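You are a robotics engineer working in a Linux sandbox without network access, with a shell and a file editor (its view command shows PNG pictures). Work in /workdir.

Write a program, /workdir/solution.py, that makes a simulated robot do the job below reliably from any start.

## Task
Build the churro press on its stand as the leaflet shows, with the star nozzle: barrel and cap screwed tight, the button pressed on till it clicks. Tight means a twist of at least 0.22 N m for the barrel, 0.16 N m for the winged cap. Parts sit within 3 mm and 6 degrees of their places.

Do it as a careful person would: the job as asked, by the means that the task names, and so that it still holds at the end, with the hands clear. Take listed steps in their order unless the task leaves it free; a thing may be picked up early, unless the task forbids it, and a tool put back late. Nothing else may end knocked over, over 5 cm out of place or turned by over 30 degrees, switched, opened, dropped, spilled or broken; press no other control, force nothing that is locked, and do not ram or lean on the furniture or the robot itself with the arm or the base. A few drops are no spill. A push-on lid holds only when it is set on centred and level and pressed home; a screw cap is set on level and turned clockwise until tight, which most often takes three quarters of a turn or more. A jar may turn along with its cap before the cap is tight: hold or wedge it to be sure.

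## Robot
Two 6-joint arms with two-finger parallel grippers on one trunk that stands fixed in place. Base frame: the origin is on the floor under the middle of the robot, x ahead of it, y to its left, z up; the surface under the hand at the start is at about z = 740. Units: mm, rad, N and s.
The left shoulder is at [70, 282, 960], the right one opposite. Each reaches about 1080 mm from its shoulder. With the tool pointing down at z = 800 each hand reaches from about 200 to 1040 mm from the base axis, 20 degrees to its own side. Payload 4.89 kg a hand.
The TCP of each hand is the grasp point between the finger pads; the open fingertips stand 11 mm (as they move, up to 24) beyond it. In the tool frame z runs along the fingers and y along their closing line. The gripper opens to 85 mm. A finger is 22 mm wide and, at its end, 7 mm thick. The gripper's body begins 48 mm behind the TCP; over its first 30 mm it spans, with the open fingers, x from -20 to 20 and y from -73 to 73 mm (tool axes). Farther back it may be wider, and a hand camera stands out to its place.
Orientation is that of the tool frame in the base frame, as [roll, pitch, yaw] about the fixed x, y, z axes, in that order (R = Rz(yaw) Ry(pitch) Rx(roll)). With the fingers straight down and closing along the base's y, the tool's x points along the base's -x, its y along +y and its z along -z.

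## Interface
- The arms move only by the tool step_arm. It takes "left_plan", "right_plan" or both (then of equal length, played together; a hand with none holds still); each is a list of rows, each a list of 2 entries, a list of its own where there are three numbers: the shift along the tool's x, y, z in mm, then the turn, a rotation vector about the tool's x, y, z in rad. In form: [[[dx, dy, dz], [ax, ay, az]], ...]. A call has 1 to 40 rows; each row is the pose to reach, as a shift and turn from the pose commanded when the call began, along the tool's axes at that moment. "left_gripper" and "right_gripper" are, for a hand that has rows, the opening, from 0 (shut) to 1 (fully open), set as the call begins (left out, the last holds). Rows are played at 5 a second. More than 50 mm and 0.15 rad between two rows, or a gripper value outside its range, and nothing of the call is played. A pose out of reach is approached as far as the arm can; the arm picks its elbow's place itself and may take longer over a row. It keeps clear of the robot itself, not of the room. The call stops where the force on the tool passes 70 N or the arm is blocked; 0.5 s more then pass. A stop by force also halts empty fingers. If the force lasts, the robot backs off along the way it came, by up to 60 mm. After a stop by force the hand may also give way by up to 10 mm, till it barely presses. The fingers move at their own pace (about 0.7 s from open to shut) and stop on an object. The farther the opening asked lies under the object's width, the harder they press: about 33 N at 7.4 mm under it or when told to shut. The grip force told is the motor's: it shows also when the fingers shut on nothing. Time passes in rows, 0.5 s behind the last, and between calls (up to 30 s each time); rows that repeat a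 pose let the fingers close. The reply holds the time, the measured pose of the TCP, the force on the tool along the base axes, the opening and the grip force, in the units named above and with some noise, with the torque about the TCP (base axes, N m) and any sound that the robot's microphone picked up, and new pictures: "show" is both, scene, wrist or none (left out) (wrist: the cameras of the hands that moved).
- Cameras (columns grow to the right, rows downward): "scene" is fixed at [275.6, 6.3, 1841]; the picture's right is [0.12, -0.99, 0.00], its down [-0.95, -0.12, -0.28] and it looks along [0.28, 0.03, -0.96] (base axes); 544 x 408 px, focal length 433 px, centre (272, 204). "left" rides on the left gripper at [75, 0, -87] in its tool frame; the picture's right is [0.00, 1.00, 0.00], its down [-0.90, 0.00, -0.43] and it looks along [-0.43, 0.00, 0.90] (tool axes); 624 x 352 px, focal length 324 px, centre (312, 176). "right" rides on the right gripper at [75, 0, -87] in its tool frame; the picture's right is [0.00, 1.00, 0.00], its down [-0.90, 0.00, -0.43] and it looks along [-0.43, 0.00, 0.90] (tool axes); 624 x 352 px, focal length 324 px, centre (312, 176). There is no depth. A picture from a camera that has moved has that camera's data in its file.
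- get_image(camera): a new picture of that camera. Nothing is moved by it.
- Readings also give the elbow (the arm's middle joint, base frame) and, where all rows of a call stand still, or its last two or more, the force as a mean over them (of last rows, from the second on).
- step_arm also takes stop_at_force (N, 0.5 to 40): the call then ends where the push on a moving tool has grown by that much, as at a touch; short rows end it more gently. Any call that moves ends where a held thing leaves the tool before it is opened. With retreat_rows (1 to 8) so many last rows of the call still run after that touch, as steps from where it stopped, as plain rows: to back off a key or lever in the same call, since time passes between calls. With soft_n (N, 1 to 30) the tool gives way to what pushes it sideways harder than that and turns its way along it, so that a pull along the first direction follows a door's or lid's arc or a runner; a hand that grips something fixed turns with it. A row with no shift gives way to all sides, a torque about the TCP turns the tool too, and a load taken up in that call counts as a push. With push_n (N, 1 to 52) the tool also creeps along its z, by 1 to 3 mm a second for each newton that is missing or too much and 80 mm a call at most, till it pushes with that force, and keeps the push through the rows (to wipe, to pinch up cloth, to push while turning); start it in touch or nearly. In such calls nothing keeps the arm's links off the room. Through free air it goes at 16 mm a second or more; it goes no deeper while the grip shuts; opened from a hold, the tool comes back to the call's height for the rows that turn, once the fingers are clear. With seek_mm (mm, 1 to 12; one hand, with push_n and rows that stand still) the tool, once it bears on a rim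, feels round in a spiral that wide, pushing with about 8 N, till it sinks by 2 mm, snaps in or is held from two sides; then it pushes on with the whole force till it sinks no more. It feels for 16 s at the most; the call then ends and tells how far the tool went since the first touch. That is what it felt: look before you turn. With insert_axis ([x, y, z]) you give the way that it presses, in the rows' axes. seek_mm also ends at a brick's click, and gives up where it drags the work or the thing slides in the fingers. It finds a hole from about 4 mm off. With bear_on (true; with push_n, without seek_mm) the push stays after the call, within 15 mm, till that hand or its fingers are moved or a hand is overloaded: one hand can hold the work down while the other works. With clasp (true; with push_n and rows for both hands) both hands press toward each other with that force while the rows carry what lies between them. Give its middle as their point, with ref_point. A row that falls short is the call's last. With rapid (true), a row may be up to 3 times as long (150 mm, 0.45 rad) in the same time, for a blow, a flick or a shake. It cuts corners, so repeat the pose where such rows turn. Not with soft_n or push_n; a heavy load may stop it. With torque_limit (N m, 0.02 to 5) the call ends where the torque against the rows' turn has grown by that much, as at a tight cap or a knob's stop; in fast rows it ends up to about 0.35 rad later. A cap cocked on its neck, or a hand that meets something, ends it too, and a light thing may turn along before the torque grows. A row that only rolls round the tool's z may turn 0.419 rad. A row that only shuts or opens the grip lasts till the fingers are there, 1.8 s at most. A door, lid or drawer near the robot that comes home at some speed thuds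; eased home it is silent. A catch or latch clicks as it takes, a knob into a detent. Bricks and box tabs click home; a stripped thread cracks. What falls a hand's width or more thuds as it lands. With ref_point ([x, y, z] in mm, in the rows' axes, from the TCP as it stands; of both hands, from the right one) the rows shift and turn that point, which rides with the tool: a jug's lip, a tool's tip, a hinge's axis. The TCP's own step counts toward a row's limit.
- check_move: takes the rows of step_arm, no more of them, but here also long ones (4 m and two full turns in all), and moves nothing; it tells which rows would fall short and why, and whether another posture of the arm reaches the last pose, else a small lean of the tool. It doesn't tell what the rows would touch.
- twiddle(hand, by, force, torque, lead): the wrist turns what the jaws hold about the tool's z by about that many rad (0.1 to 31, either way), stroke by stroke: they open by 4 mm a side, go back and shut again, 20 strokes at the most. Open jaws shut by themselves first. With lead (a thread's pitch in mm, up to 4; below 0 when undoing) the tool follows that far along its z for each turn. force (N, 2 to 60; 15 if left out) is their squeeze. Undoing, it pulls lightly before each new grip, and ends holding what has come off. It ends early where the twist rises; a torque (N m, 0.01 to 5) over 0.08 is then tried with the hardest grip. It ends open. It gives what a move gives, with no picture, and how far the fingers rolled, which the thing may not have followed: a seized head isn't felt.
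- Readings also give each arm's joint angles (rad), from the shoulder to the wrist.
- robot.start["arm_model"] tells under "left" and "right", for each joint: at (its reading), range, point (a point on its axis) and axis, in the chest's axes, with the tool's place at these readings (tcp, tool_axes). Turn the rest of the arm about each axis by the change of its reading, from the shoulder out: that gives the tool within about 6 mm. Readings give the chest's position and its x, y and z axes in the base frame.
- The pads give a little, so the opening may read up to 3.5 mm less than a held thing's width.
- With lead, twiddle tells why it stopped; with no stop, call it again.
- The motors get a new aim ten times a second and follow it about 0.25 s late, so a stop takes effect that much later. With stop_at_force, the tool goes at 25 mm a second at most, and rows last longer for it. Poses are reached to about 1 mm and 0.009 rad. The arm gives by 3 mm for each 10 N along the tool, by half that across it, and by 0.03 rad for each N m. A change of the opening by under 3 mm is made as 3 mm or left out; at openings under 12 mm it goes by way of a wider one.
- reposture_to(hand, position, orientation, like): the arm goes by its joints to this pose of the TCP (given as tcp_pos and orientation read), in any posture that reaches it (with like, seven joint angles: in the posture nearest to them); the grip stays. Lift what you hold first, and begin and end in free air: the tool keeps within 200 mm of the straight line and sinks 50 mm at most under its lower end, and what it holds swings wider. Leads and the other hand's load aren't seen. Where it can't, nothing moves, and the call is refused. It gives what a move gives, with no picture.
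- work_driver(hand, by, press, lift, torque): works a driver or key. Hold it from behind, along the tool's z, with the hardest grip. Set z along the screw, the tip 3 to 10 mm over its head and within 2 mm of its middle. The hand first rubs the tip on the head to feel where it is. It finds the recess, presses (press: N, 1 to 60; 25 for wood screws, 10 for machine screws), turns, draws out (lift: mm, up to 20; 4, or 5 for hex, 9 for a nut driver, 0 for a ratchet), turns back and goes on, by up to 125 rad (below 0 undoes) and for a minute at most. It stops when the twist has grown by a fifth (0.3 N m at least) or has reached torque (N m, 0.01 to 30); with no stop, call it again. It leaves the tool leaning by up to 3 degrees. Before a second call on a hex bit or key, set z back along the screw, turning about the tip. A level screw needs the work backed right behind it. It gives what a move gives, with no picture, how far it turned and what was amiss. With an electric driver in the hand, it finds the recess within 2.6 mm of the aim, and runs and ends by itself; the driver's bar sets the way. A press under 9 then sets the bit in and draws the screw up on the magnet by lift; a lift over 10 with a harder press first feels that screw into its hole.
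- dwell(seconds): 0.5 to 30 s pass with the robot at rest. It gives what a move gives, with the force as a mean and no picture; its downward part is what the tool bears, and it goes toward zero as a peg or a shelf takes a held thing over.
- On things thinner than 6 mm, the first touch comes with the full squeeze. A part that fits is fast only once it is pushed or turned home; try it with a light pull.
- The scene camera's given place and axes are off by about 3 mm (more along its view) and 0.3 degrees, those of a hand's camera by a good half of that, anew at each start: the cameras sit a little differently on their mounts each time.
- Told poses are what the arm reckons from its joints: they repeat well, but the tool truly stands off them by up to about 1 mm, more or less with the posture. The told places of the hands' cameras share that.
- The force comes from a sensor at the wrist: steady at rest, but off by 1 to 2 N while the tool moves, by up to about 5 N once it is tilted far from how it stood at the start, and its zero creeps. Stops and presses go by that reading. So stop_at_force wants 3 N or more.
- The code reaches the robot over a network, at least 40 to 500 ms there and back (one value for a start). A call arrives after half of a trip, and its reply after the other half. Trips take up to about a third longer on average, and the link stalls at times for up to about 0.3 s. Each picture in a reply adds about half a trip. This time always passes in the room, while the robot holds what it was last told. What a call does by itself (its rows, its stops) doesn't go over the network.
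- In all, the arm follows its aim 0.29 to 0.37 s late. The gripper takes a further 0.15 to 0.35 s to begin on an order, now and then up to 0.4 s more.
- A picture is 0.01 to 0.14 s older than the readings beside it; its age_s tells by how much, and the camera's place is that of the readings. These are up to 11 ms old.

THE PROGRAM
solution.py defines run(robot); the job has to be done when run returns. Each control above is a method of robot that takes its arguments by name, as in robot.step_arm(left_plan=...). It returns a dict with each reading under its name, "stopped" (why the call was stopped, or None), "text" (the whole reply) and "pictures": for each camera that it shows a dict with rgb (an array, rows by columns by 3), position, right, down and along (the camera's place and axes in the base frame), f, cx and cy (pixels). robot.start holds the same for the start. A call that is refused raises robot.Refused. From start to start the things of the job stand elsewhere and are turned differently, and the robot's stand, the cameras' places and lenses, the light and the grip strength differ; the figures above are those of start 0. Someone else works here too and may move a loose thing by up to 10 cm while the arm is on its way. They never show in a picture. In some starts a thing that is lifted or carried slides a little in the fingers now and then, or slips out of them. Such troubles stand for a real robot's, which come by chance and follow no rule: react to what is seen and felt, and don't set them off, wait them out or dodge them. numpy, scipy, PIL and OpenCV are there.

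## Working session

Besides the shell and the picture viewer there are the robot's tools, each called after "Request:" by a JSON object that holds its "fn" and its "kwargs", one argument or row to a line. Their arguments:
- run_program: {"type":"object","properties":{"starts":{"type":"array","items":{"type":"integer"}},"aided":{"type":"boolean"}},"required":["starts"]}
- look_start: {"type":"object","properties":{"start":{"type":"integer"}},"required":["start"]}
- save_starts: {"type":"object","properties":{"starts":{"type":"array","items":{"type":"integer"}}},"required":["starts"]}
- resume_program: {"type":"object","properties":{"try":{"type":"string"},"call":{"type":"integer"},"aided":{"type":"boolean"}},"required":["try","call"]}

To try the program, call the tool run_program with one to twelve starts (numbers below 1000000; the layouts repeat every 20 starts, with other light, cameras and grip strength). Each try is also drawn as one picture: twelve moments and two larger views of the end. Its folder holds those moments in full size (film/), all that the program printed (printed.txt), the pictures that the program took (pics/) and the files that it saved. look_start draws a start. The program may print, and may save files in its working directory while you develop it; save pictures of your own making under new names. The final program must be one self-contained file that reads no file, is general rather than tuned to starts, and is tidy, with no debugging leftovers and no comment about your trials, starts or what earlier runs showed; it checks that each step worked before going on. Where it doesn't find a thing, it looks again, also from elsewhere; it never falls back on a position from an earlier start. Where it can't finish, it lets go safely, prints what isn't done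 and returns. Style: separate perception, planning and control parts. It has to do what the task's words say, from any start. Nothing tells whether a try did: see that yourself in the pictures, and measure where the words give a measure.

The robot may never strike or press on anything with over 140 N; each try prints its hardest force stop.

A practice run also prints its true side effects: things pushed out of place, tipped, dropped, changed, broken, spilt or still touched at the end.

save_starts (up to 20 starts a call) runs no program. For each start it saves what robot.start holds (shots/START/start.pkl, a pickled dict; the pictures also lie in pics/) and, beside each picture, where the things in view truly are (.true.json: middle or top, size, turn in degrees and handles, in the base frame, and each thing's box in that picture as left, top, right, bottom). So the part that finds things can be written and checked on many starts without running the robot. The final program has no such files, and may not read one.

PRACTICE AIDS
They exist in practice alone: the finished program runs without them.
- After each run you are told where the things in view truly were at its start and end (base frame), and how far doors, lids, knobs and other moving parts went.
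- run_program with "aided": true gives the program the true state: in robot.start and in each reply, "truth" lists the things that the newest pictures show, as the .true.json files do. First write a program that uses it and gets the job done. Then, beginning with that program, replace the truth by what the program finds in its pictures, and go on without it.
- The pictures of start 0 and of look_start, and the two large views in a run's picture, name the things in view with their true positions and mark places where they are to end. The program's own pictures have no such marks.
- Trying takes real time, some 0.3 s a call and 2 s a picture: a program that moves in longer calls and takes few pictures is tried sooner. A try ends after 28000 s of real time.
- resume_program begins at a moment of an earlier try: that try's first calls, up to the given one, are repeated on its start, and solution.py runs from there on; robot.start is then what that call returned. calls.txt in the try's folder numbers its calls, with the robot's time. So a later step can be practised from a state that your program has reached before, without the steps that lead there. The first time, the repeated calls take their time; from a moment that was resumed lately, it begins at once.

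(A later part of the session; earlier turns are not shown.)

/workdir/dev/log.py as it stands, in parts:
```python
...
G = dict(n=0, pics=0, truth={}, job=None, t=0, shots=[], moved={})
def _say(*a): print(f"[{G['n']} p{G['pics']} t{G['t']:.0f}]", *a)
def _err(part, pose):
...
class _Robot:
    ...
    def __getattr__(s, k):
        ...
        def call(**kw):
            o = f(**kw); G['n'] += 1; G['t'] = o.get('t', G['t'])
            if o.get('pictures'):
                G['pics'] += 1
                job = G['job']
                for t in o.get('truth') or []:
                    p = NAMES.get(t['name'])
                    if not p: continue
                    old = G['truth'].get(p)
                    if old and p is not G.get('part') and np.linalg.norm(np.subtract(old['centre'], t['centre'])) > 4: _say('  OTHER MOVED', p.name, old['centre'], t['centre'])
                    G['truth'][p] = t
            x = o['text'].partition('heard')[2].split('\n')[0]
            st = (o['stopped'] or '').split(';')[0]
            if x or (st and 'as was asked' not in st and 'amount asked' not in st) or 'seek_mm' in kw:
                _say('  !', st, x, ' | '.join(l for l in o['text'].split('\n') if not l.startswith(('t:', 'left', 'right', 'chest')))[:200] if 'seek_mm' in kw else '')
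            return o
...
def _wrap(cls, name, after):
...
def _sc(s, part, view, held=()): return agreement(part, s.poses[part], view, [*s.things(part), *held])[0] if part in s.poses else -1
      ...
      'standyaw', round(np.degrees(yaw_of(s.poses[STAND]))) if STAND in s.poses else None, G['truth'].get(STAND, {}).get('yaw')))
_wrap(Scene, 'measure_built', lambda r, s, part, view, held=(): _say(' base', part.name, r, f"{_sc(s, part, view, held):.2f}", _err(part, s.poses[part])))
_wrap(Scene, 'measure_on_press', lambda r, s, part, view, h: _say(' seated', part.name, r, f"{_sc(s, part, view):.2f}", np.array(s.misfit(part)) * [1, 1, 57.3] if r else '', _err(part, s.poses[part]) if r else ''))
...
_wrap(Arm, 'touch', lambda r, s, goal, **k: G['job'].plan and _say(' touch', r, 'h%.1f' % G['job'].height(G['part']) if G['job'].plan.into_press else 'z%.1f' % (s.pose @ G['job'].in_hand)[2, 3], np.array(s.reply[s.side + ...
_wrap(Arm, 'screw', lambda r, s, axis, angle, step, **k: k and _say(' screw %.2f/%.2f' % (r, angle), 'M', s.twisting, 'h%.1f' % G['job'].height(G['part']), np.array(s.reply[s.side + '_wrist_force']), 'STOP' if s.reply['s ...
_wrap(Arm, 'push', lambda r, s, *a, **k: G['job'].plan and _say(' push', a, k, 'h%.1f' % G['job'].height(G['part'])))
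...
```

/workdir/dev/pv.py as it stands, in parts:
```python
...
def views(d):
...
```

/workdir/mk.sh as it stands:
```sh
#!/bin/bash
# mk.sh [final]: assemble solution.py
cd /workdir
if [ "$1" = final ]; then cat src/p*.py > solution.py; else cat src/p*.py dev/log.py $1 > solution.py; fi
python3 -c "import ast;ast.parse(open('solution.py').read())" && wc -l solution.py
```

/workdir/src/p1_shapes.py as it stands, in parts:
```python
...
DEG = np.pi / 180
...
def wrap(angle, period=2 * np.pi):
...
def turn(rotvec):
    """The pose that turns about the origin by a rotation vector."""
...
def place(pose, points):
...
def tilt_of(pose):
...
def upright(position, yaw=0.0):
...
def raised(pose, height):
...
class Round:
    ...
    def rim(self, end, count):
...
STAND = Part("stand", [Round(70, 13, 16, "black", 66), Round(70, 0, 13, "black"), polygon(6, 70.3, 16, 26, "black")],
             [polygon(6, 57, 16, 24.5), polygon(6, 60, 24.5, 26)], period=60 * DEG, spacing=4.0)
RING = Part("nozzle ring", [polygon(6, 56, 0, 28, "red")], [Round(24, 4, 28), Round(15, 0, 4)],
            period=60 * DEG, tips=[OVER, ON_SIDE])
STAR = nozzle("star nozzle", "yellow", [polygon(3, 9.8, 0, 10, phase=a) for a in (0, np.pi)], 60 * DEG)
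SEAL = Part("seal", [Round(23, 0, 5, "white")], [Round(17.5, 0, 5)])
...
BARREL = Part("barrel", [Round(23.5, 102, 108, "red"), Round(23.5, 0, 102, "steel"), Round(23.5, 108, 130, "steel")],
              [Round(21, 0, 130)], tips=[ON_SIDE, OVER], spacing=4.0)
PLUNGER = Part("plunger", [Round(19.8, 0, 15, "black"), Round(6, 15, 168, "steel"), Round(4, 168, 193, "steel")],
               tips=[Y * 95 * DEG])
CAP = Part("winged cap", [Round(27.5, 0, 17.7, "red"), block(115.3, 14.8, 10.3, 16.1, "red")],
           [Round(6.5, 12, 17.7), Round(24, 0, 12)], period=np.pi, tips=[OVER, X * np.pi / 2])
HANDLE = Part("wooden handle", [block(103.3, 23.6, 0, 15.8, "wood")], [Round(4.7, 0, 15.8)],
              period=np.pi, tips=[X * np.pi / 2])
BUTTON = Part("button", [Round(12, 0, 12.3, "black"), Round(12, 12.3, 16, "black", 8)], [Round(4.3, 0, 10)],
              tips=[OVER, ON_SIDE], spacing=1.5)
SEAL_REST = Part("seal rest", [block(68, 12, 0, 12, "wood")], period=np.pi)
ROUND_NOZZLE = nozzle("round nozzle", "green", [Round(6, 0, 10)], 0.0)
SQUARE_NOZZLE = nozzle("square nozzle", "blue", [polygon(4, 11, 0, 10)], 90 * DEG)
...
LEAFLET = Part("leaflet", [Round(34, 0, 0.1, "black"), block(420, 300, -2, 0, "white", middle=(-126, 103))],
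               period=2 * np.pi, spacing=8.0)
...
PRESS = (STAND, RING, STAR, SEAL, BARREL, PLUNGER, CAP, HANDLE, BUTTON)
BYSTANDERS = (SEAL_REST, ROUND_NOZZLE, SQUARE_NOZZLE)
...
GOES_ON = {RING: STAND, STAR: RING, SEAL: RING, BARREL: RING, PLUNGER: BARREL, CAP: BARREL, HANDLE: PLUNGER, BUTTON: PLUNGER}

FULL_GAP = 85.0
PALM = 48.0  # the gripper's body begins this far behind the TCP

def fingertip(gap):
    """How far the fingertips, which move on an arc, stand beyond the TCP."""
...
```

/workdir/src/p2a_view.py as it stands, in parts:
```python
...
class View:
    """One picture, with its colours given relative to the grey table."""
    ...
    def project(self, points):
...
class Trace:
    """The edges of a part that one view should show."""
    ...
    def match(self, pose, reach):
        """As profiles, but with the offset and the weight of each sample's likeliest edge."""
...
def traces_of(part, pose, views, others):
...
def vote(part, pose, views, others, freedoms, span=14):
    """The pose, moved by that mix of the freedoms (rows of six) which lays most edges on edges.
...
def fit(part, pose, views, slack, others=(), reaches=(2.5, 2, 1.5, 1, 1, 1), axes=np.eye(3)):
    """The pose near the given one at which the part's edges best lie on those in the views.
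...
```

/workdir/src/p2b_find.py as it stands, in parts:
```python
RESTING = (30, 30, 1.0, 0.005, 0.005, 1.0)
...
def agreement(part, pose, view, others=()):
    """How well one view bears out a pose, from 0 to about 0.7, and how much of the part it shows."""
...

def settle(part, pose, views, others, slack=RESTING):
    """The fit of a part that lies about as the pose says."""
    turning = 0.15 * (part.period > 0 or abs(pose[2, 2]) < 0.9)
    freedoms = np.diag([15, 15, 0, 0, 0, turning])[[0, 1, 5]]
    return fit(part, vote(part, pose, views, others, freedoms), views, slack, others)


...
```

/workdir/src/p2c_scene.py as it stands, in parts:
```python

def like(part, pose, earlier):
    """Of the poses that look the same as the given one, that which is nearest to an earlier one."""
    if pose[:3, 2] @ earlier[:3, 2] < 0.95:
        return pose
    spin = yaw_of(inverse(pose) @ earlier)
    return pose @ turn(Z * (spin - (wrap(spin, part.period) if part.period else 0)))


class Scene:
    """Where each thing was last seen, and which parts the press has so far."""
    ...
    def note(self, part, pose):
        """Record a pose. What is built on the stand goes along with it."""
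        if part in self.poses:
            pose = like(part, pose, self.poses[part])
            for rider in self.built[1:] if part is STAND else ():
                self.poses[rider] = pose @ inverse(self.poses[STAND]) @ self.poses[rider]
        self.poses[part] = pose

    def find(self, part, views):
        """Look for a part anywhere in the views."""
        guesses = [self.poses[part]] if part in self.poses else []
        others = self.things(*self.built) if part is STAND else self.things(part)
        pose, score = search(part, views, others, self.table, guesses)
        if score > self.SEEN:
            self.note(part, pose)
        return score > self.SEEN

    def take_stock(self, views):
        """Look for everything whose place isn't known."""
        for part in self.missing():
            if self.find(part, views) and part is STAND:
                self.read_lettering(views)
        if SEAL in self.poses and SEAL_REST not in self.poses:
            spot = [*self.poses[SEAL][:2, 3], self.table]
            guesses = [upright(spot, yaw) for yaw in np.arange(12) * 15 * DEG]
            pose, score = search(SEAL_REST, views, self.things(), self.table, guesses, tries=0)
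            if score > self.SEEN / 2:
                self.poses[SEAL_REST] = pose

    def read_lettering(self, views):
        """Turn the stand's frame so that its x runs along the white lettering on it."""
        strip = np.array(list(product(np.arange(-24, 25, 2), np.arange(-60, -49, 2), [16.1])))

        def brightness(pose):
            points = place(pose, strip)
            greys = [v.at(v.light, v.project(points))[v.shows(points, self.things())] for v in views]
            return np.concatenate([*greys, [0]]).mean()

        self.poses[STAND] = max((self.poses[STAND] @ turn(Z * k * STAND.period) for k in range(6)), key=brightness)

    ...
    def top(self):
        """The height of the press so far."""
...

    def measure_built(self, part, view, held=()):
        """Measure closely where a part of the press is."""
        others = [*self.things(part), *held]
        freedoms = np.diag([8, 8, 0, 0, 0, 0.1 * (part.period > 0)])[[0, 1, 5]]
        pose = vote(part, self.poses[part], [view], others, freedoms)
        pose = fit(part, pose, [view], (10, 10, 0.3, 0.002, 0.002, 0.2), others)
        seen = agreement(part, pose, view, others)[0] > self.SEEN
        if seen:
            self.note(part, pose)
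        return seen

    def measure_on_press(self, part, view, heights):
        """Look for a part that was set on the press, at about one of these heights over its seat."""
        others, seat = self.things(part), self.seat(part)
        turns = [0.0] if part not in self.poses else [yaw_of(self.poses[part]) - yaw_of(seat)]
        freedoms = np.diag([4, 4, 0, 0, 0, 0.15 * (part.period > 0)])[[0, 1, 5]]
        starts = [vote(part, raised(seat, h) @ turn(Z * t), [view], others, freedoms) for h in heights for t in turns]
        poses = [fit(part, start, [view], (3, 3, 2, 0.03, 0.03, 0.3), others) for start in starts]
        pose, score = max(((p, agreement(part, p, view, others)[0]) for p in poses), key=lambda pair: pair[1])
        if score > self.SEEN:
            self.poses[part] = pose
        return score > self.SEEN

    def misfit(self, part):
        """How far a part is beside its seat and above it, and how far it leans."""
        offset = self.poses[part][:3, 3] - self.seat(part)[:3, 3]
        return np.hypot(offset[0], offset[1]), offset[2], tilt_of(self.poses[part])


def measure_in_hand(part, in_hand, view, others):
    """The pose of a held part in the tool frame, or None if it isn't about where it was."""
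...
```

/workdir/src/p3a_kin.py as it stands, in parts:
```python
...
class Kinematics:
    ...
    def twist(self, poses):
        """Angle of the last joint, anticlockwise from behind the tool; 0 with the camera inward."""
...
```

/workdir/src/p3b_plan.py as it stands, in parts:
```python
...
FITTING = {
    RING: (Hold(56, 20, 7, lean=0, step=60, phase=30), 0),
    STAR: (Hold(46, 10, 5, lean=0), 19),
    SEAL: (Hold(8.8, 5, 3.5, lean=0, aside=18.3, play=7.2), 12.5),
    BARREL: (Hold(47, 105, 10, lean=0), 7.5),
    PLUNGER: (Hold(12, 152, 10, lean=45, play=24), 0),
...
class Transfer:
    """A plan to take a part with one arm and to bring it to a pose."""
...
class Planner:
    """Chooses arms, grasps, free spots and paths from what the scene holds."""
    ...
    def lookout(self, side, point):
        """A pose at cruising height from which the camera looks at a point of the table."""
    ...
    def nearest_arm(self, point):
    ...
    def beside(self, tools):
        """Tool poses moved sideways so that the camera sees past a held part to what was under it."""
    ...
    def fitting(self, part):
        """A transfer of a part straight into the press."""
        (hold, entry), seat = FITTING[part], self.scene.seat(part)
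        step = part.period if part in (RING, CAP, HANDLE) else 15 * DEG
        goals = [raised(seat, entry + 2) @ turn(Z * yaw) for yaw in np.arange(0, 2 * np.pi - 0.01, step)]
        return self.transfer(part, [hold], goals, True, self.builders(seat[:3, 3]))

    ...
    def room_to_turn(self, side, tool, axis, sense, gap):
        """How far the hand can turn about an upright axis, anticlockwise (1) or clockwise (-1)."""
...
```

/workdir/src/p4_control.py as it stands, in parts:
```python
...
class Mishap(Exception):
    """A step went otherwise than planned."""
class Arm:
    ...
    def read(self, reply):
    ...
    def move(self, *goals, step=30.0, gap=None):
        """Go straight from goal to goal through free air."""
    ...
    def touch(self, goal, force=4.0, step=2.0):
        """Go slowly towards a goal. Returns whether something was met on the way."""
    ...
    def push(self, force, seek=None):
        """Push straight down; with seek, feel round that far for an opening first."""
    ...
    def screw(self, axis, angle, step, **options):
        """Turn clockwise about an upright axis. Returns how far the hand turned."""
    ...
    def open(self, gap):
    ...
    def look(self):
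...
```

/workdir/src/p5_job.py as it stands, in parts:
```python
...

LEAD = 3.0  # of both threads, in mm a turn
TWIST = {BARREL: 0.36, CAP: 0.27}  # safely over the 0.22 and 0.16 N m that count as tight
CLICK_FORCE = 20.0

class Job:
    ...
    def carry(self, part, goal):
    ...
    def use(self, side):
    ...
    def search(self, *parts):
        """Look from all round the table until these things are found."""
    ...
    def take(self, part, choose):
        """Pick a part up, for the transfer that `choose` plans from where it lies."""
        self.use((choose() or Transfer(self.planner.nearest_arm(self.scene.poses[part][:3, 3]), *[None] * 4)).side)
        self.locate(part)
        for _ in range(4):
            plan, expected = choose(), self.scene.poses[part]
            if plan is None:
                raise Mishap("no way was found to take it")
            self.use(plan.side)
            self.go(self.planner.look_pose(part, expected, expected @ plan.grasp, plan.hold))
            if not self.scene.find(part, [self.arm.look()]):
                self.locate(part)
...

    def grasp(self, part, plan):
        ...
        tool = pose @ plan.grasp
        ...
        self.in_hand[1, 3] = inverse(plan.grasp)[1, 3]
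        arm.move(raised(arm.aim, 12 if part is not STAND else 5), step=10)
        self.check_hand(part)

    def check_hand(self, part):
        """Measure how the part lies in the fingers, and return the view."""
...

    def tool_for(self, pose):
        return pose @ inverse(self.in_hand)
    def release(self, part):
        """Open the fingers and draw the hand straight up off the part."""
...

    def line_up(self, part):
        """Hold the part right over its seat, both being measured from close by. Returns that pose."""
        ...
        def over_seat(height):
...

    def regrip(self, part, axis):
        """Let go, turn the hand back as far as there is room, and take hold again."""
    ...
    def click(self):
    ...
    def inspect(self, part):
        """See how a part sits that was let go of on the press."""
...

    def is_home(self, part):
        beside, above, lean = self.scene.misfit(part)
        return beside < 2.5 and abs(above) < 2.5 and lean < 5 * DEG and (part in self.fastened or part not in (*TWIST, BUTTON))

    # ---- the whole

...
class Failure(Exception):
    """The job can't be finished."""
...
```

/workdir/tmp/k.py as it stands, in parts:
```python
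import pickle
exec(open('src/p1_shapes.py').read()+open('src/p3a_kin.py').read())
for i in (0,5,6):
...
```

```bash
cd /workdir && cat > dev/rv.py <<'EOF'
# replay stored views: exec this, then V=load(run); v,things,e=view(V,n)
import sys,time,glob,pickle,cv2,numpy as np
for f in sorted(glob.glob('/workdir/src/p[123]*.py')): exec(compile(open(f).read(),f,'exec'))
np.set_printoptions(precision=2,suppress=True,linewidth=170)
PARTS={p.name:p for p in (*PRESS,*BYSTANDERS,LEAFLET)}
TN={'churro press stand':STAND,'nozzle ring':RING,'star nozzle':STAR,'white seal':SEAL,'barrel':BARREL,'plunger':PLUNGER,'winged cap':CAP,'wooden handle':HANDLE,'black button':BUTTON,'seal rest':SEAL_REST,'round nozzle':ROUND_NOZZLE,'square nozzle':SQUARE_NOZZLE}
def load(run): return pickle.load(open(glob.glob(f'/workdir/runs/{run}*/views.pkl')[0],'rb'))
def view(V,n):
    e=V[n]; pic={**e['pic'],'rgb':cv2.imdecode(e['pic']['rgb'],1)}
    things={PARTS[k]:q for k,q in e['things'].items()}
    if e['in_hand'] is not None: things[PARTS[e['part']]]=e['tool']@e['in_hand']
    return View(pic,e['mount'],e['tool'],e['gap']),things,e
def scene_of(e):
    s=Scene(); s.poses={PARTS[k]:q for k,q in e['things'].items()}; s.built=[PARTS[k] for k in e['built']]; s.table=e['table']; return s
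def truth(e): return {TN[t['name']]:t for t in e['truth'] or [] if t['name'] in TN}
def draw(view,items,centre=None,size=(624,352),zoom=1,gain=130,others=()):
    im=np.clip(view.colour*gain,0,255).astype(np.uint8)[:,:,::-1].copy(); im[view.clear==0,0]=120
    c=view.project(centre) if centre is not None else view.centre
    h=size if isinstance(size,tuple) else (size,size)
    o=c-np.array(h)/2
    A=np.array([[zoom,0,-o[0]*zoom],[0,zoom,-o[1]*zoom]],float)
    out=cv2.warpAffine(im,A,(int(h[0]*zoom),int(h[1]*zoom)),flags=cv2.INTER_CUBIC)
    for part,pose in items:
        t=Trace(part,pose,view,[o_ for o_ in list(items)+list(others) if o_[0] is not part])
        if len(t.points)<3: continue
        pts,sl,off,w=t.match(pose,1.0)
        for p,ww in zip(view.project(pts),w):
            cv2.circle(out,tuple(np.round((p-o)*zoom*16).astype(int)),int(16*(1.2 if zoom>1.5 else 0.6)),(0,255,0) if ww>0.25 else (255,0,255),-1,cv2.LINE_AA,4)
    return out[::-1,::-1].copy()
def sheet(ims,cols,out='/workdir/tmp/a.png'):
    ims=list(ims)
    while len(ims)%cols: ims.append(np.zeros_like(ims[0]))
    cv2.imwrite(out,np.vstack([np.hstack(ims[k:k+cols]) for k in range(0,len(ims),cols)]))
EOF
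cat > dev/show.py <<'EOF'
exec(open('/workdir/dev/rv.py').read())
V=load(sys.argv[1]); ims=[]
for n in map(int,sys.argv[2:]):
    v,T,e=view(V,n); im=draw(v,list(T.items())); cv2.putText(im,str(n),(5,345),0,.6,(0,255,255),2); ims.append(im)
sheet(ims,2 if len(ims)>1 else 1)
EOF
python3 dev/show.py 019 14 30 39 50
```

```text
(no output)
```

View /workdir/tmp/a.png

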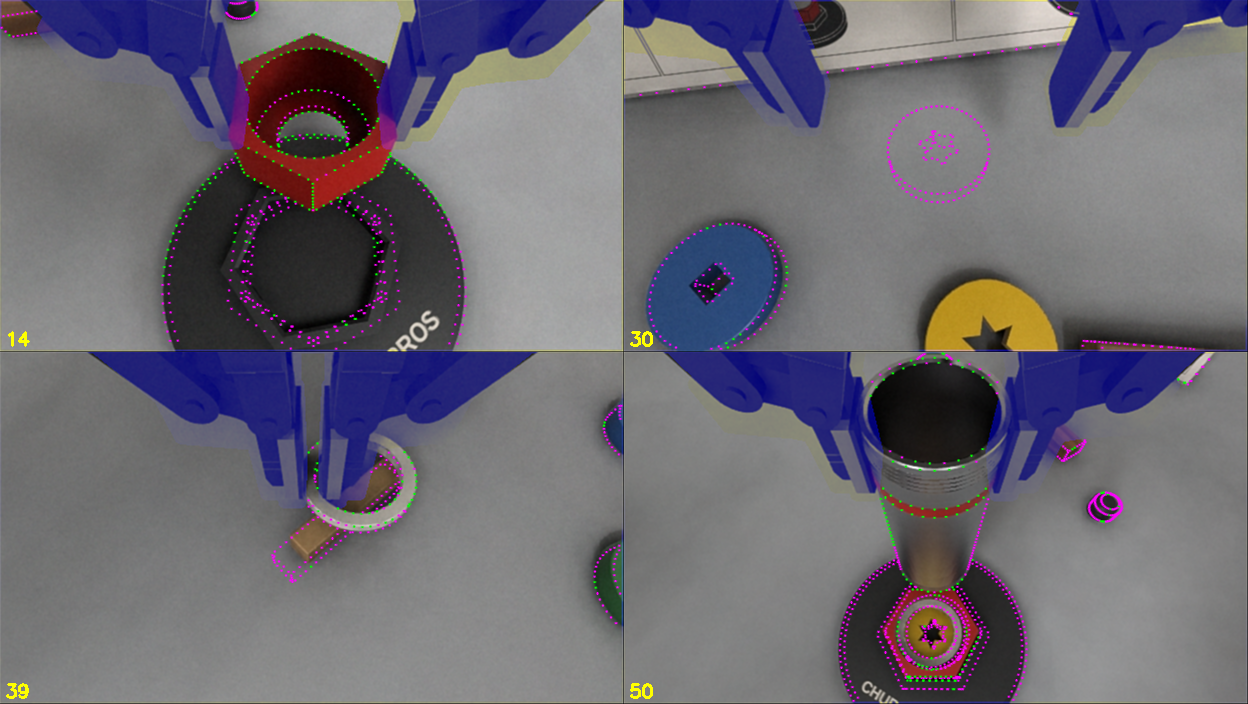

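```bash
cd /workdir && python3 - <<'EOF'
def sub(f,a,b):
    s=open(f).read(); assert s.count(a)==1,(f,a,s.count(a)); open(f,'w').write(s.replace(a,b))
f='src/p2b_find.py'
sub(f,'''def settle(part, pose, views, others, slack=RESTING):
    """The fit of a part that lies about as the pose says."""
    turning = 0.15 * (part.period > 0 or abs(pose[2, 2]) < 0.9)
    freedoms = np.diag([15, 15, 0, 0, 0, turning])[[0, 1, 5]]
    return fit(part, vote(part, pose, views, others, freedoms), views, slack, others)
''','''def best_spin(part, pose, views, others):
    """The pose, turned about its z until the part's edges match best."""
    def match(spun):
        return sum(trace.match(spun, 1.5)[3].sum() for trace in traces)

    traces = traces_of(part, pose, views, others)
    return max((pose @ turn(Z * spin) for spin in np.arange(-0.5, 0.5, 1 / 40) * part.period), key=match)


def settle(part, pose, views, others, slack=RESTING, scope=15):
    """The fit of a part that lies about as the pose says."""
    turning = 0.15 * (part.period > 0 or abs(pose[2, 2]) < 0.9)
    freedoms = np.diag([scope, scope, 0, 0, 0, turning])[[0, 1, 5]]
    pose = fit(part, vote(part, pose, views, others, freedoms), views, slack, others)
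    if part is STAND:  # its outline tells nothing of how it is turned
        pose = fit(part, best_spin(part, pose, views, others), views, slack, others)
    return pose
''')
f='src/p2c_scene.py'
sub(f,'''def like(part, pose, earlier):
    """Of the poses that look the same as the given one, that which is nearest to an earlier one."""''','''def like(pose, earlier, period):
    """The pose, spun by whole periods (by any angle, for period 0) to be nearest to an earlier one."""''')
sub(f,"(wrap(spin, part.period) if part.period else 0)","(wrap(spin, period) if period else 0)")
sub(f,"pose = like(part, pose, self.poses[part])","pose = like(pose, self.poses[part], part.period)")
s=open(f).read()
a=s.index("    def measure_built"); b=s.index("    def measure_on_press")
s=s[:a]+'''    def measure_press(self, parts, view, held):
        """Measure closely where the stand is, and then each of these parts on it."""
        for part in (STAND, *parts):
            others = [*self.things(part), *held]
            slack = (10, 10, 2.0 if part is STAND else 0.3, 0.002, 0.002, 0.2)
            pose = settle(part, self.poses[part], [view], others, slack, 10 if part is STAND else 3)
            if agreement(part, pose, view, others)[0] < self.SEEN:
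                return False
            self.note(part, pose)
        return True

'''+s[b:]
a=s.index("        if SEAL in self.poses and SEAL_REST not in self.poses:"); b=s.index("    def read_lettering")
s=s[:a]+'''
    def find_rest(self, views):
        """Look for the wooden rest under the seal."""
        guesses = [upright([*self.poses[SEAL][:2, 3], self.table], yaw) for yaw in np.arange(12) * 15 * DEG]
        pose, score = search(SEAL_REST, views, self.things(SEAL_REST), self.table, guesses, tries=0)
        if score > self.SEEN / 2:
            self.poses[SEAL_REST] = pose

'''+s[b:]
s=s.replace('''            self.note(part, pose)
        return score > self.SEEN

    def take_stock''','''            self.note(part, pose)
            if part is SEAL and abs(pose[2, 3] - self.table - SEAL_REST.height) < 3:
                self.find_rest(views)
        return score > self.SEEN

    def take_stock''')
s=s.replace('''    def misfit(self, part):
        """How far a part is beside its seat and above it, and how far it leans."""
        offset = self.poses[part][:3, 3] - self.seat(part)[:3, 3]
        return np.hypot(offset[0], offset[1]), offset[2], tilt_of(self.poses[part])
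''','''    def sits(self, part, pose, height):
        """Whether a pose has the part upright on its axis, and at most so high over its seat."""
        offset = pose[:3, 3] - self.seat(part)[:3, 3]
        return np.hypot(offset[0], offset[1]) < 2.5 and -3 < offset[2] < height and tilt_of(pose) < 5 * DEG
''')
open(f,'w').write(s)

f='src/p5_job.py'
s=open(f).read()
s=s.replace('''        self.use((choose() or Transfer(self.planner.nearest_arm(self.scene.poses[part][:3, 3]), *[None] * 4)).side)
''','''        plan = choose()
        self.use(plan.side if plan else self.planner.nearest_arm(self.scene.poses[part][:3, 3]))
''')
s=s.replace('''        arm.move(raised(arm.aim, 12 if part is not STAND else 5), step=10)
        self.check_hand(part)
''','''        if not self.is_started(part):
            arm.move(raised(arm.aim, 12 if part is not STAND else 5), step=10)
            self.check_hand(part)
''')
a=s.index("    def check_hand"); b=s.index("    def tool_for")
s=s[:a]+'''    def check_hand(self, part, notice=0.0):
        """Measure how the part lies in the fingers, heeding changes over `notice`. Returns the view."""
        view = self.arm.look()
        in_hand = measure_in_hand(part, self.in_hand, view, self.scene.things(part))
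        if in_hand is None:
            raise Mishap("it doesn't lie in the fingers as it should")
        if np.linalg.norm(place(in_hand, part.corners) - place(self.in_hand, part.corners), axis=1).max() > notice:
            self.in_hand = in_hand
        return view

'''+s[b:]
a=s.index("    def line_up"); b=s.index("    def regrip")
s=s[:a]+'''    def over_seat(self, part, clearance):
        """The tool pose that holds the part right over its seat, so far above the press."""
        seat = like(self.scene.seat(part), self.plan.goal, part.period if part in KEYED else 0)
        return self.tool_for(raised(seat, self.scene.top() + clearance - seat[2, 3]))

    def line_up(self, part):
        """Bring the held part right over its seat, measuring both from close by."""
        self.scene.poses.pop(part, None)
        self.carry(part, self.planner.beside(self.over_seat(part, Planner.HOVER)))
        view = self.check_hand(part)
        guides = {RING: (), CAP: (BARREL, PLUNGER)}.get(part, (GOES_ON[part],))
        if not self.scene.measure_press(guides, view, [(part, view.tool @ self.in_hand)]):
            self.carry(part, self.planner.lookout(self.arm.side, self.scene.poses[STAND][:3, 3]))
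            self.scene.find(STAND, [self.arm.look()])
            raise Mishap("the press isn't where it was")
        self.arm.move(self.over_seat(part, Planner.HOVER), self.over_seat(part, 9), step=15)
        self.check_hand(part, notice=1.5)
        self.arm.move(self.over_seat(part, 5))

    def height(self, part):
        """Of the held part over its seat."""
        return (self.arm.pose @ self.in_hand)[2, 3] - self.scene.seat(part)[2, 3]

    def lower(self, part):
        """Let the held part down into the press, feeling for the opening if it meets a rim."""
        arm, entry = self.arm, FITTING[part][1]
        if part in (STAR, SEAL):
            entry = self.height(part) + self.scene.top() - place(arm.pose, Z * fingertip(arm.gap))[2]
        for attempt in range(3):
            if attempt:
                arm.push(8, seek=3)
            if arm.touch(raised(arm.aim, entry - 6 - self.height(part))) and self.height(part) < entry + 3:
                return
        raise Mishap("it doesn't go in")

    def is_started(self, part):
        """Whether the held part sits on the start of its thread or catch, or deeper."""
        return part in (*THREADS, BUTTON) and self.scene.sits(part, self.arm.pose @ self.in_hand, FITTING[part][1] + 2.5)

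    def set_in(self, part):
        """Lower the held part into the press, fasten it if it needs that, let go and look."""
        if not self.is_started(part):
            self.line_up(part)
            self.lower(part)
        if part in THREADS:
            self.screw_tight(part)
        if part is BUTTON:
            self.click()
        self.release(part)
        self.inspect(part)

    def screw_tight(self, part):
        """Turn stroke by stroke, slowly near the end, until the hand at rest feels the twist."""
        arm, axis, (whole, tight) = self.arm, self.scene.seat(part)[:3, 3], THREADS[part]
        start, zero, turned, stopped = self.height(part), arm.twisting, 0.0, False
        while (twist := arm.twisting - zero) < tight:
            if turned > 2 * np.pi and start - self.height(part) < 1.2:
                arm.move(raised(arm.aim, 20), step=5)
                raise Mishap("its thread doesn't take")
            if turned > whole + 2 * np.pi:
                raise Failure(f"the {part.name} turns without getting tight")
            room, left = self.planner.room_to_turn(arm.side, arm.aim, axis, -1, arm.gap), whole - turned
            if room < 10 * DEG:
                self.regrip(part, axis)
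            elif stopped or twist > 0.07:
                turned += arm.screw(axis, 0.02 if twist < 0.07 else 0.01, 0.02)
            else:
                angle, step = (left - 0.4, 0.14) if left > 0.5 else (0.6, 0.015)
                turned += arm.screw(axis, min(angle, room), step, push_n=4, torque_limit=0.15)
            stopped = arm.reply["stopped"]
        self.fastened.add(part)

'''+s[b:]
s=s.replace('''LEAD = 3.0  # of both threads, in mm a turn
TWIST = {BARREL: 0.36, CAP: 0.27}  # safely over the 0.22 and 0.16 N m that count as tight
''','''# How far each thread turns, and the twist to give it: safely over the 0.22 and 0.16 N m asked for.
THREADS = {BARREL: (5 * np.pi, 0.34), CAP: (4 * np.pi, 0.26)}
''')
a=s.index("    def is_home"); b=s.index("    # ---- the whole")
s=s[:a]+'''    def is_home(self, part):
        return self.scene.sits(part, self.scene.poses[part], 2.5) and (part in self.fastened or part not in (*THREADS, BUTTON))

'''+s[b:]
open(f,'w').write(s)
sub('src/p3b_plan.py',"step = part.period if part in (RING, CAP, HANDLE) else 15 * DEG","step = part.period if part in KEYED else 15 * DEG")
sub('src/p1_shapes.py',"\nFULL_GAP = 85.0","KEYED = (RING, CAP, HANDLE)  # the parts whose turn about that axis matters\n\nFULL_GAP = 85.0")
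f='dev/log.py'
s=open(f).read()
a=s.index("_wrap(Scene, 'measure_built'"); b=s.index("def _ih")
s=s[:a]+'''_wrap(Scene, 'measure_press', lambda r, s, parts, view, held: _say(' base', r, *[f"{p.name} {_sc(s, p, view, held):.2f} {_err(p, s.poses[p])}" for p in (STAND, *parts)]))
_wrap(Scene, 'measure_on_press', lambda r, s, part, view, h: _say(' seated', part.name, r, f"{_sc(s, part, view):.2f}", s.poses[part][:3, 3] - s.seat(part)[:3, 3] if r else '', _err(part, s.poses[part]) if r else ''))
'''+s[b:]
s=s.replace("lambda r, s, axis, angle, step, **k: k and _say","lambda r, s, axis, angle, step, **k: angle > 0 and _say")
s=s.replace("if old and p is not G.get('part') and np","if old and p is not G.get('part') and p not in job.scene.built[1:] and np")
s=s.replace("            o = f(**kw); G['n'] += 1;","            if G['n'] > 900: raise RuntimeError('too many calls')\n            o = f(**kw); G['n'] += 1;")
open(f,'w').write(s)
EOF
./mk.sh
```

```text
1638 solution.py
```

Request:
{"fn": "run_program", "kwargs": {
  "starts": [0],
  "aided": true
}}

```text
start 0: the program ran to its end; ended at 723 s after 335 calls; force stops 0; side effects: none; picture: runs/020_start0/film.png
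truly, at the start (base frame, mm): churro press stand middle [457.0, 86.0, 753.0], turned -74.0 degrees; nozzle ring middle [615.0, 151.0, 754.0], turned 43.0 degrees; star nozzle middle [799.0, 263.0, 745.0], turned -174.0 degrees; white seal middle [594.0, 417.0, 754.0], turned -84.0 degrees; plunger middle [781.0, -221.0, 837.0], turned -64.0 degrees; wooden handle middle [694.0, 170.0, 748.0], turned 80.0 degrees; barrel middle [814.0, -47.0, 764.0], turned -142.0 degrees; winged cap middle [607.0, -256.0, 749.0], turned -64.0 degrees; black button middle [653.0, 61.0, 748.0], turned 1.0 degrees; seal rest middle [594.0, 417.0, 746.0], turned -84.0 degrees; round nozzle middle [670.0, 310.0, 745.0], turned -90.0 degrees; square nozzle middle [750.0, 355.0, 745.0], turned -90.0 degrees
truly, at the end (base frame, mm): churro press stand middle [457.0, 86.0, 753.0], turned -74.0 degrees; nozzle ring middle [457.0, 86.0, 770.0], turned 44.0 degrees; plunger middle [457.0, 86.0, 872.0], turned -36.0 degrees; wooden handle middle [500.0, -218.0, 752.0], turned -88.0 degrees; barrel middle [457.0, 86.0, 840.0], turned -115.0 degrees; winged cap middle [457.0, 86.0, 902.0], turned -72.0 degrees; black button middle [653.0, 61.0, 748.0], turned 1.0 degrees; seal rest middle [595.0, 417.0, 746.0], turned -84.0 degrees
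25 p82 t707]  plan None 0.0s
[325 p82 t707]  plan None 0.0s
[325 p82 t707]  plan None 0.0s
[327 p83 t710]  find wooden handle True 0.63 err[ 0.2 -0.3 -0.1] tilt90/90 0.2s
[327 p83 t710]  plan None 0.0s
[327 p83 t710]  plan None 0.0s
[327 p83 t710]  plan None 0.0s
wooden handle: no way was found to take it; trying again
[327 p83 t710]  plan None 0.0s
[327 p83 t710]  plan None 0.0s
[327 p83 t710]  plan None 0.0s
[329 p84 t713]  find wooden handle True 0.63 err[ 0.2 -0.3 -0.1] tilt90/90 0.2s
[329 p84 t713]  plan None 0.0s
[329 p84 t713]  plan None 0.0s
[329 p84 t713]  plan None 0.0s
wooden handle: no way was found to take it; trying again
[329 p84 t713]  plan None 0.0s
[329 p84 t713]  plan None 0.0s
[329 p84 t713]  plan None 0.0s
[331 p85 t716]  find wooden handle True 0.63 err[ 0.2 -0.3 -0.1] tilt90/90 0.1s
[331 p85 t716]  plan None 0.0s
[331 p85 t716]  plan None 0.0s
[331 p85 t716]  plan None 0.0s
wooden handle: no way was found to take it; trying again
[331 p85 t716]  plan None 0.0s
[331 p85 t716]  plan None 0.0s
[331 p85 t716]  plan None 0.0s
[333 p86 t719]  find wooden handle True 0.63 err[ 0.2 -0.3 -0.1] tilt90/90 0.2s
[333 p86 t719]  plan None 0.0s
[333 p86 t719]  plan None 0.0s
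[333 p86 t719]  plan None 0.0s
wooden handle: no way was found to take it; trying again
[333 p86 t719]  plan None 0.0s
[333 p86 t719]  plan None 0.0s
[333 p86 t719]  plan None 0.0s
[335 p87 t722]  find wooden handle True 0.63 err[ 0.2 -0.3 -0.1] tilt90/90 0.2s
[335 p87 t722]  plan None 0.0s
[335 p87 t722]  plan None 0.0s
[335 p87 t722]  plan None 0.0s
wooden handle: no way was found to take it; trying again
Traceback (most recent call last):
  File "solution.py", line 1635, in run
    try: _run(_Robot(robot))
         ~~~~^^^^^^^^^^^^^^^
  File "solution.py", line 1556, in run
    job.build()
    ~~~~~~~~~^^
  File "solution.py", line 1545, in build
    self.work(part, lambda: self.is_home(part), lambda: planner.fitting(part) or planner.relay(part))
    ~~~~~~~~~^^^^^^^^^^^^^^^^^^^^^^^^^^^^^^^^^^^^^^^^^^^^^^^^^^^^^^^^^^^^^^^^^^^^^^^^^^^^^^^^^^^^^^^^
  File "solution.py", line 1628, in _work2
    def _work2(s, part, *a): G['part'] = part; _say('==', part.name); return _work(s, part, *a)
                                                                             ~~~~~^^^^^^^^^^^^^
  File "solution.py", line 1531, in work
    raise Failure(f"the {part.name} couldn't be put in place")
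<run_path>.Failure: the wooden handle couldn't be put in place
[335 p87 t722] END built 7 cpu 48
```

```bash
cd /workdir && grep -v -e ' plan ' -e ' shut ' runs/020_start0/printed.txt | head -135 | cut -c1-160
```

```text
[19 p8 t42] stock missing [] NOREST 9.4s [('seal', 'err[  4.4   3.8 -10.9] tilt0/0')] standyaw -73 -74.0
[19 p8 t42] == stand
[19 p8 t42] == nozzle ring
[23 p9 t62]  find nozzle ring True 0.58 err[-0.4 -1.5  1.3] tilt0/0 0.2s
[25 p10 t67]  find nozzle ring True 0.63 err[-0.1 -0.8  0.8] tilt0/0 0.2s
[31 p11 t76]  hand 0.66 d [ 0.1  0.  -0.1] [-0.  -0.1  0.1] err[ 0.2 -0.6  0.7] tilt0/0
[33 p12 t81]  hand 0.63 d [ 0.1 -0.1 -0.1] [0.1 0.1 0.1] err[ 0.2 -0.1  0.9] tilt0/0
[33 p12 t81]  base True stand 0.52 err[ 0.4 -0.7  0.6] tilt0/0
[35 p13 t84]  hand 0.62 d [ 0.1  0.  -0.1] [-0.   0.1 -0. ] err[ 0.1 -0.1  0.9] tilt0/0
[37 p13 t88]  touch True h0.5 [-0.4 -0.1  1.1]
[41 p14 t93]  seated nozzle ring True 0.63 [-0.8  0.2  0.3] err[-0.3 -0.5  0.9] tilt0/0
[41 p14 t93] == star nozzle
[44 p15 t100]  find star nozzle True 0.56 err[ 0.6 -1.9  1. ] tilt0/0 0.1s
[46 p16 t106]  find star nozzle True 0.55 err[ 0.7 -0.6  0.8] tilt0/0 0.1s
[52 p17 t115]  hand 0.63 d [ 0.4 -0.  -0.5] [0.1 1.  0. ] err[ 0.2 -0.2  1.7] tilt1/0
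[54 p18 t121]  hand 0.63 d [ 0.1 -0.   0. ] [0.1 0.3 0.1] err[-0.  -0.9  1.2] tilt0/1
[54 p18 t121]  base True stand 0.48 err[ 0.4 -0.6  0.5] tilt0/0 nozzle ring 0.62 err[-0.1 -0.5  0.9] tilt0/0
[56 p19 t124]  hand 0.65 d [ 0.4 -0.  -0.6] [0.1 0.3 0.2] err[-0.5 -0.   1.7] tilt1/1
[58 p19 t127]  touch True h19.8 [0.3 0.3 0.7]
[62 p20 t132]  seated star nozzle True 0.66 [ 0.2  0.3 -0.5] err[ 1.  -0.3  0. ] tilt0/0
[62 p20 t132] == seal
[65 p21 t140]  find seal True 0.55 err[ 1.9 -0.9  0.3] tilt0/0 0.3s
[67 p22 t145]  find seal True 0.50 err[ 1.3 -0.4  0.6] tilt0/0 0.3s
[73 p23 t155]  hand 0.39 d [-0.5 -0.3 -0.4] [-0.   0.1  0. ] err[ 0.9 -0.2  0.8] tilt0/1
[75 p24 t160]  hand 0.45 d [ 0.4  0.1 -0.4] [-0.   0.6  0. ] err[ 0.4 -0.9  0.8] tilt0/0
[75 p24 t160]  base True stand 0.42 err[ 0.7 -1.   0.5] tilt0/0 nozzle ring 0.71 err[ 0.1 -0.9  1. ] tilt0/0
[77 p25 t163]  hand 0.60 d [-0.  -0.   0.1] [ 0.   0.1 -0. ] err[ 0.7 -0.9  0.4] tilt0/0
[79 p25 t166]  touch True h12.5 [-0.1  0.   0.7]
[83 p26 t172]  seated seal True 0.69 [-0.3  1.2 -0.8] err[ 0.7 -0.7 -0.8] tilt1/0
[83 p26 t172] == barrel
[85 p27 t178]  find barrel True 0.33 err[-0.1 -1.1  0.7] tilt90/90 0.2s
[87 p28 t184]  find barrel True 0.42 err[ 0.4 -0.   0.7] tilt90/90 0.3s
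[93 p29 t195]  hand 0.24 d [-1.1 -0.2  1.8] [ 0.  -0.3  0.2] err[2.6 1.2 0.2] tilt90/90
[95 p30 t200]  hand 0.35 d [0.2 0.1 0.3] [-0.   0.2 -0. ] err[-0.2 -1.4 -1.7] tilt0/1
[97 p30 t203]  touch True z738.6 [-1.6 -0.4  1. ]
[104 p31 t223]  find barrel True 0.48 err[ 0.1  1.2 -1.6] tilt0/0 0.2s
[106 p32 t227]  find barrel True 0.38 err[ 0.1  1.1 -0.1] tilt0/0 0.3s
[112 p33 t238]  hand 0.48 d [ 0.5 -0.8  1.7] [ 0.2  0.8 -0. ] err[ 0.2  1.  -1.9] tilt1/0
[114 p34 t243]  hand 0.53 d [-0.5  0.   0. ] [ 0.  -0.2 -0. ] err[ 0.   0.9 -2. ] tilt0/0
[114 p34 t243]  base True stand 0.44 err[-0.6  0.6  0.2] tilt0/0 nozzle ring 0.71 err[-0.9  0.7  0.7] tilt0/0
[116 p35 t246]  hand 0.52 d [ 0.7 -0.1 -0.1] [ 0.   0.3 -0. ] err[-0.2  1.  -1.3] tilt0/0
[118 p35 t249]  touch True h5.7 [1.5 0.4 0. ]
[119 p35 t254]  screw 2.71/2.71 M 0.02 h4.1 [ 1.8 -1.   2.6] 
[129 p35 t282]  screw 5.76/5.76 M 0.03 h1.2 [ 0.5 -1.9  0.6] 
[139 p35 t310]  screw 5.76/5.76 M 0.02 h-1.3 [ 0.2 -0.7  0.3] 
[147 p35 t329]  screw 1.08/1.08 M 0.03 h-1.8 [ 0.6 -0.6  3.6] 
[149 p35 t338]  screw 0.50/0.60 M 0.0 h-2.2 [ 0.5 -0.1  1.3] STOP
[150 p35 t340]  screw 0.01/0.02 M 0.16 h-2.2 [0.1 0.2 0.6] 
[151 p35 t340]  screw 0.01/0.01 M 0.21 h-2.2 [ 0.4 -0.2  0.2] 
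[152 p35 t341]  screw 0.01/0.01 M 0.19 h-2.2 [ 0.1 -0.4  0.6] 
[153 p35 t342]  screw 0.01/0.01 M 0.25 h-2.2 [-0.2  0.1  0.2] 
[154 p35 t343]  screw 0.01/0.01 M 0.21 h-2.2 [-0.6 -0.3 -0.3] 
[155 p35 t344]  screw 0.01/0.01 M 0.27 h-2.2 [-0.3  0.9  0.2] 
[156 p35 t345]  screw 0.01/0.01 M 0.29 h-2.2 [0.1 0.7 0.3] 
[157 p35 t346]  screw 0.01/0.01 M 0.33 h-2.2 [-0.3  0.8  0.5] 
[161 p36 t352]  seated barrel True 0.48 [ 0.4 -0.5 -0.2] err[-0.4  0.1  0. ] tilt0/0
[161 p36 t352] == plunger
[164 p37 t359]  find plunger True 0.45 err[-0.5  0.6 -0.3] tilt0/0 0.7s
[166 p38 t363]  find plunger True 0.51 err[-0.1  0.5 -0.4] tilt0/0 0.4s
[172 p39 t374]  hand 0.54 d [-0.   0.2  1.5] [ 0.   0.4 -0. ] err[ 0.2  0.4 -1.3] tilt0/0
[175 p40 t382]  hand 0.53 d [ 0.1 -0.1 -0. ] [ 0.  0. -0.] err[-0.4  0.4 -1.5] tilt0/1
[175 p40 t382]  base True stand 0.44 err[-0.9  0.5 -0.2] tilt0/0 barrel 0.40 err[-1.3 -0.  -0.4] tilt0/0
[177 p41 t386]  hand 0.50 d [ 0.1 -0.1 -0.2] [ 0.  -0.1 -0. ] err[ 0.3  0.5 -1.8] tilt0/0
[182 p41 t404]  touch True h-0.8 [-0.4  0.5  0.2]
[186 p42 t410]  seated plunger True 0.43 [1.3 1.1 0.3] err[-0.5  0.8 -0.4] tilt0/0
[186 p42 t410] == winged cap
[188 p43 t416]  find winged cap True 0.61 err[-0.3  0.7 -0.5] tilt0/0 0.3s
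[191 p44 t423]  find winged cap True 0.40 err[ 0.2  1.3 -0.6] tilt0/0 0.7s
[197 p45 t433]  hand 0.45 d [ 0.2 -0.  -0.3] [ 0.  -0.3  0.4] err[ 0.2  1.  -0.2] tilt0/0
[200 p46 t442]  hand 0.45 d [-0.2  0.   0.2] [ 0.  -0.1 -0.1] err[-0.2  0.5 -0.8] tilt0/0
[200 p46 t442]  base True stand 0.49 err[-0.1  0.4 -0.1] tilt0/0 barrel 0.34 err[-0.2  0.2 -0.3] tilt0/0 plunger 0.44 err[-0.5  0.2 -0.3] tilt0/0
[202 p47 t446]  hand 0.44 d [-0.  0.  0.] [0.1 0.  0.1] err[-0.5  0.5  0. ] tilt0/1
[205 p47 t456]  touch True h6.0 [0.  0.1 1.6]
[207 p47 t464]  screw 4.02/4.01 M 0.03 h4.0 [ 0.2 -0.4  3.6] 
[215 p47 t482]  screw 3.14/3.14 M 0.03 h2.5 [1.3 1.1 3.8] 
[223 p47 t501]  screw 3.14/3.14 M 0.03 h1.2 [0.2 0.7 3.4] 
[230 p47 t517]  screw 1.87/1.87 M 0.07 h0.4 [0.1 0.7 3. ] 
[231 p47 t523]  screw 0.22/0.60 M -0.04 h0.2 [0.3 1.6 1.5] STOP
[232 p47 t524]  screw 0.01/0.02 M 0.19 h0.2 [0.5 0.6 0. ] 
[233 p47 t525]  screw 0.01/0.01 M 0.2 h0.2 [0.2 0.4 0.7] 
[234 p47 t526]  screw 0.00/0.01 M 0.2 h0.2 [0.  0.2 0.6] 
[235 p47 t527]  screw 0.01/0.01 M 0.21 h0.2 [0.6 0.1 0.9] 
[236 p47 t528]  screw 0.01/0.01 M 0.22 h0.2 [0.8 0.4 1.1] 
[237 p47 t529]  screw 0.01/0.01 M 0.23 h0.2 [0.2 0.3 1.1] 
[238 p47 t530]  screw 0.01/0.01 M 0.25 h0.2 [0.5 0.  0.5] 
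[239 p47 t531]  screw 0.01/0.01 M 0.24 h0.2 [0.4 0.4 1.3] 
[240 p47 t532]  screw 0.01/0.01 M 0.24 h0.2 [0.4 0.4 0.5] 
[241 p47 t533]  screw 0.01/0.01 M 0.25 h0.2 [0.4 0.4 0.3] 
[242 p47 t534]  screw 0.01/0.01 M 0.26 h0.2 [-0.1  0.1  0.3] 
[243 p47 t535]  screw 0.01/0.01 M 0.28 h0.2 [0.6 0.1 0. ] 
[247 p48 t541]  seated winged cap True 0.50 [ 0.2  0.3 -0.1] err[-0.2  0.6 -0.4] tilt0/0
[247 p48 t541] == wooden handle
[251 p49 t553]  find wooden handle True 0.65 err[ 0.7 -1.8  0.5] tilt0/0 0.3s
[253 p50 t559]  find wooden handle True 0.54 err[ 0.8 -0.6  0.3] tilt0/0 0.3s
[259 p51 t569]  hand 0.55 d [ 0.5  0.  -0.7] [-0.   0.6 -0.1] err[ 0.8 -0.1  1.2] tilt1/0
[262 p52 t576]  hand 0.65 d [-0.2 -0.1  0.4] [ 0.  -0.4 -0. ] err[ 0.1 -0.2 -0.1] tilt1/1
[262 p52 t576]  base False stand 0.40 err[ 0.1 -1.1  0.7] tilt0/0 plunger 0.03 err[-0.3 -1.3  0.5] tilt0/0
[264 p53 t580]  find stand False 0.11  0.2s
wooden handle: the press isn't where it was; trying again
[266 p54 t584]  hand 0.64 d [ 0. -0.  0.] [ 0. -0.  0.] err[-0.1  0.3  0. ] tilt0/0
[266 p54 t584]  base False stand 0.41 err[ 0.5 -1.   0.5] tilt0/0 plunger 0.05 err[ 0.  -1.2  0.4] tilt0/0
[268 p55 t589]  find stand False 0.11  0.2s
wooden handle: the press isn't where it was; trying again
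[270 p56 t593]  hand 0.62 d [-0. -0.  0.] [ 0.  0. -0.] err[ 0.3 -0.4  0.5] tilt0/0
[270 p56 t593]  base False stand 0.39 err[ 0.1 -0.8  0.7] tilt0/0 plunger 0.04 err[-0.3 -1.   0.5] tilt0/0
[272 p57 t597]  find stand False 0.09  0.1s
wooden handle: the press isn't where it was; trying again
[274 p58 t601]  hand 0.62 d [ 0.  -0.  -0.1] [0. 0. 0.] err[ 0.2 -0.5  0. ] tilt0/0
[274 p58 t601]  base False stand 0.40 err[ 0.5 -0.6  0.7] tilt0/0 plunger 0.06 err[ 0.  -0.8  0.5] tilt0/0
[276 p59 t606]  find stand False 0.07  0.1s
wooden handle: the press isn't where it was; trying again
[278 p60 t610]  hand 0.64 d [-0. -0.  0.] [ 0. -0.  0.] err[-0.3  0.  -0.1] tilt0/0
[278 p60 t610]  base False stand 0.41 err[-0.2 -0.7  0.5] tilt0/0 plunger 0.05 err[-0.7 -0.9  0.3] tilt0/0
[280 p61 t614]  find stand False 0.06  0.2s
wooden handle: the press isn't where it was; trying again
[282 p62 t618]  hand 0.62 d [-0. -0.  0.] [ 0. -0.  0.] err[-0.1 -0.6  0.7] tilt0/0
[282 p62 t618]  base False stand 0.38 err[ 0.4 -1.3  0.7] tilt0/0 plunger 0.06 err[-0.  -1.6  0.5] tilt0/0
[284 p63 t622]  find stand False 0.12  0.2s
wooden handle: the press isn't where it was; trying again
[286 p64 t627]  hand 0.63 d [ 0.  -0.  -0.1] [0. 0. 0.] err[-0.3 -0.   0.8] tilt0/0
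[286 p64 t627]  base False stand 0.38 err[ 0.3 -0.9  0.5] tilt0/0 plunger 0.04 err[-0.2 -1.2  0.3] tilt0/0
[288 p65 t631]  find stand False 0.08  0.1s
wooden handle: the press isn't where it was; trying again
[290 p66 t635]  hand 0.64 d [ 0.  0. -0.] [ 0. -0. -0.] err[-0.6 -0.4  0.4] tilt0/0
[290 p66 t635]  base False stand 0.40 err[ 0.1 -1.1  0.6] tilt0/0 plunger 0.04 err[-0.3 -1.4  0.4] tilt0/0
[292 p67 t639]  find stand False 0.11  0.1s
wooden handle: the press isn't where it was; trying again
[294 p68 t643]  hand 0.62 d [-0. -0.  0.] [-0. -0.  0.] err[-0.1 -0.5  0.7] tilt0/0
[294 p68 t643]  base False stand 0.38 err[-0.1 -0.8  0.6] tilt0/0 plunger 0.04 err[-0.5 -1.1  0.4] tilt0/0
[296 p69 t648]  find stand False 0.09  0.2s
wooden handle: the press isn't where it was; trying again
[298 p70 t652]  hand 0.63 d [-0. -0.  6.] [ 0.  -0.1  0. ] err[ 0.1 -0.3  0.4] tilt0/1
[298 p70 t652]  base False stand 0.39 err[ 0.3 -1.1  0.8] tilt0/0 plunger 0.04 err[-0.2 -1.4  0.6] tilt0/0
[300 p71 t656]  find stand False 0.12  0.1s
wooden handle: the press isn't where it was; trying again
```

```bash
cd /workdir && cat > dev/t6.py <<'EOF'
exec(open('/workdir/dev/rv.py').read())
V=load('020'); ims=[]
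for n,part in ((52,PLUNGER),(46,PLUNGER),(33,BARREL)):
    v,T,e=view(V,n)
    c=place(T[part],[0,0,165]) if part is PLUNGER else place(T[part],[0,0,100])
    z=3 if part is PLUNGER else 1.5
    sz=(int(420/z),int(420/z))
    ims.append(draw(v,[],c,sz,z)); ims.append(draw(v,[(part,T[part])],c,sz,z,others=list(T.items())))
sheet(ims[::2]+ims[1::2],3)
EOF
python3 dev/t6.py
```

```text
(no output)
```

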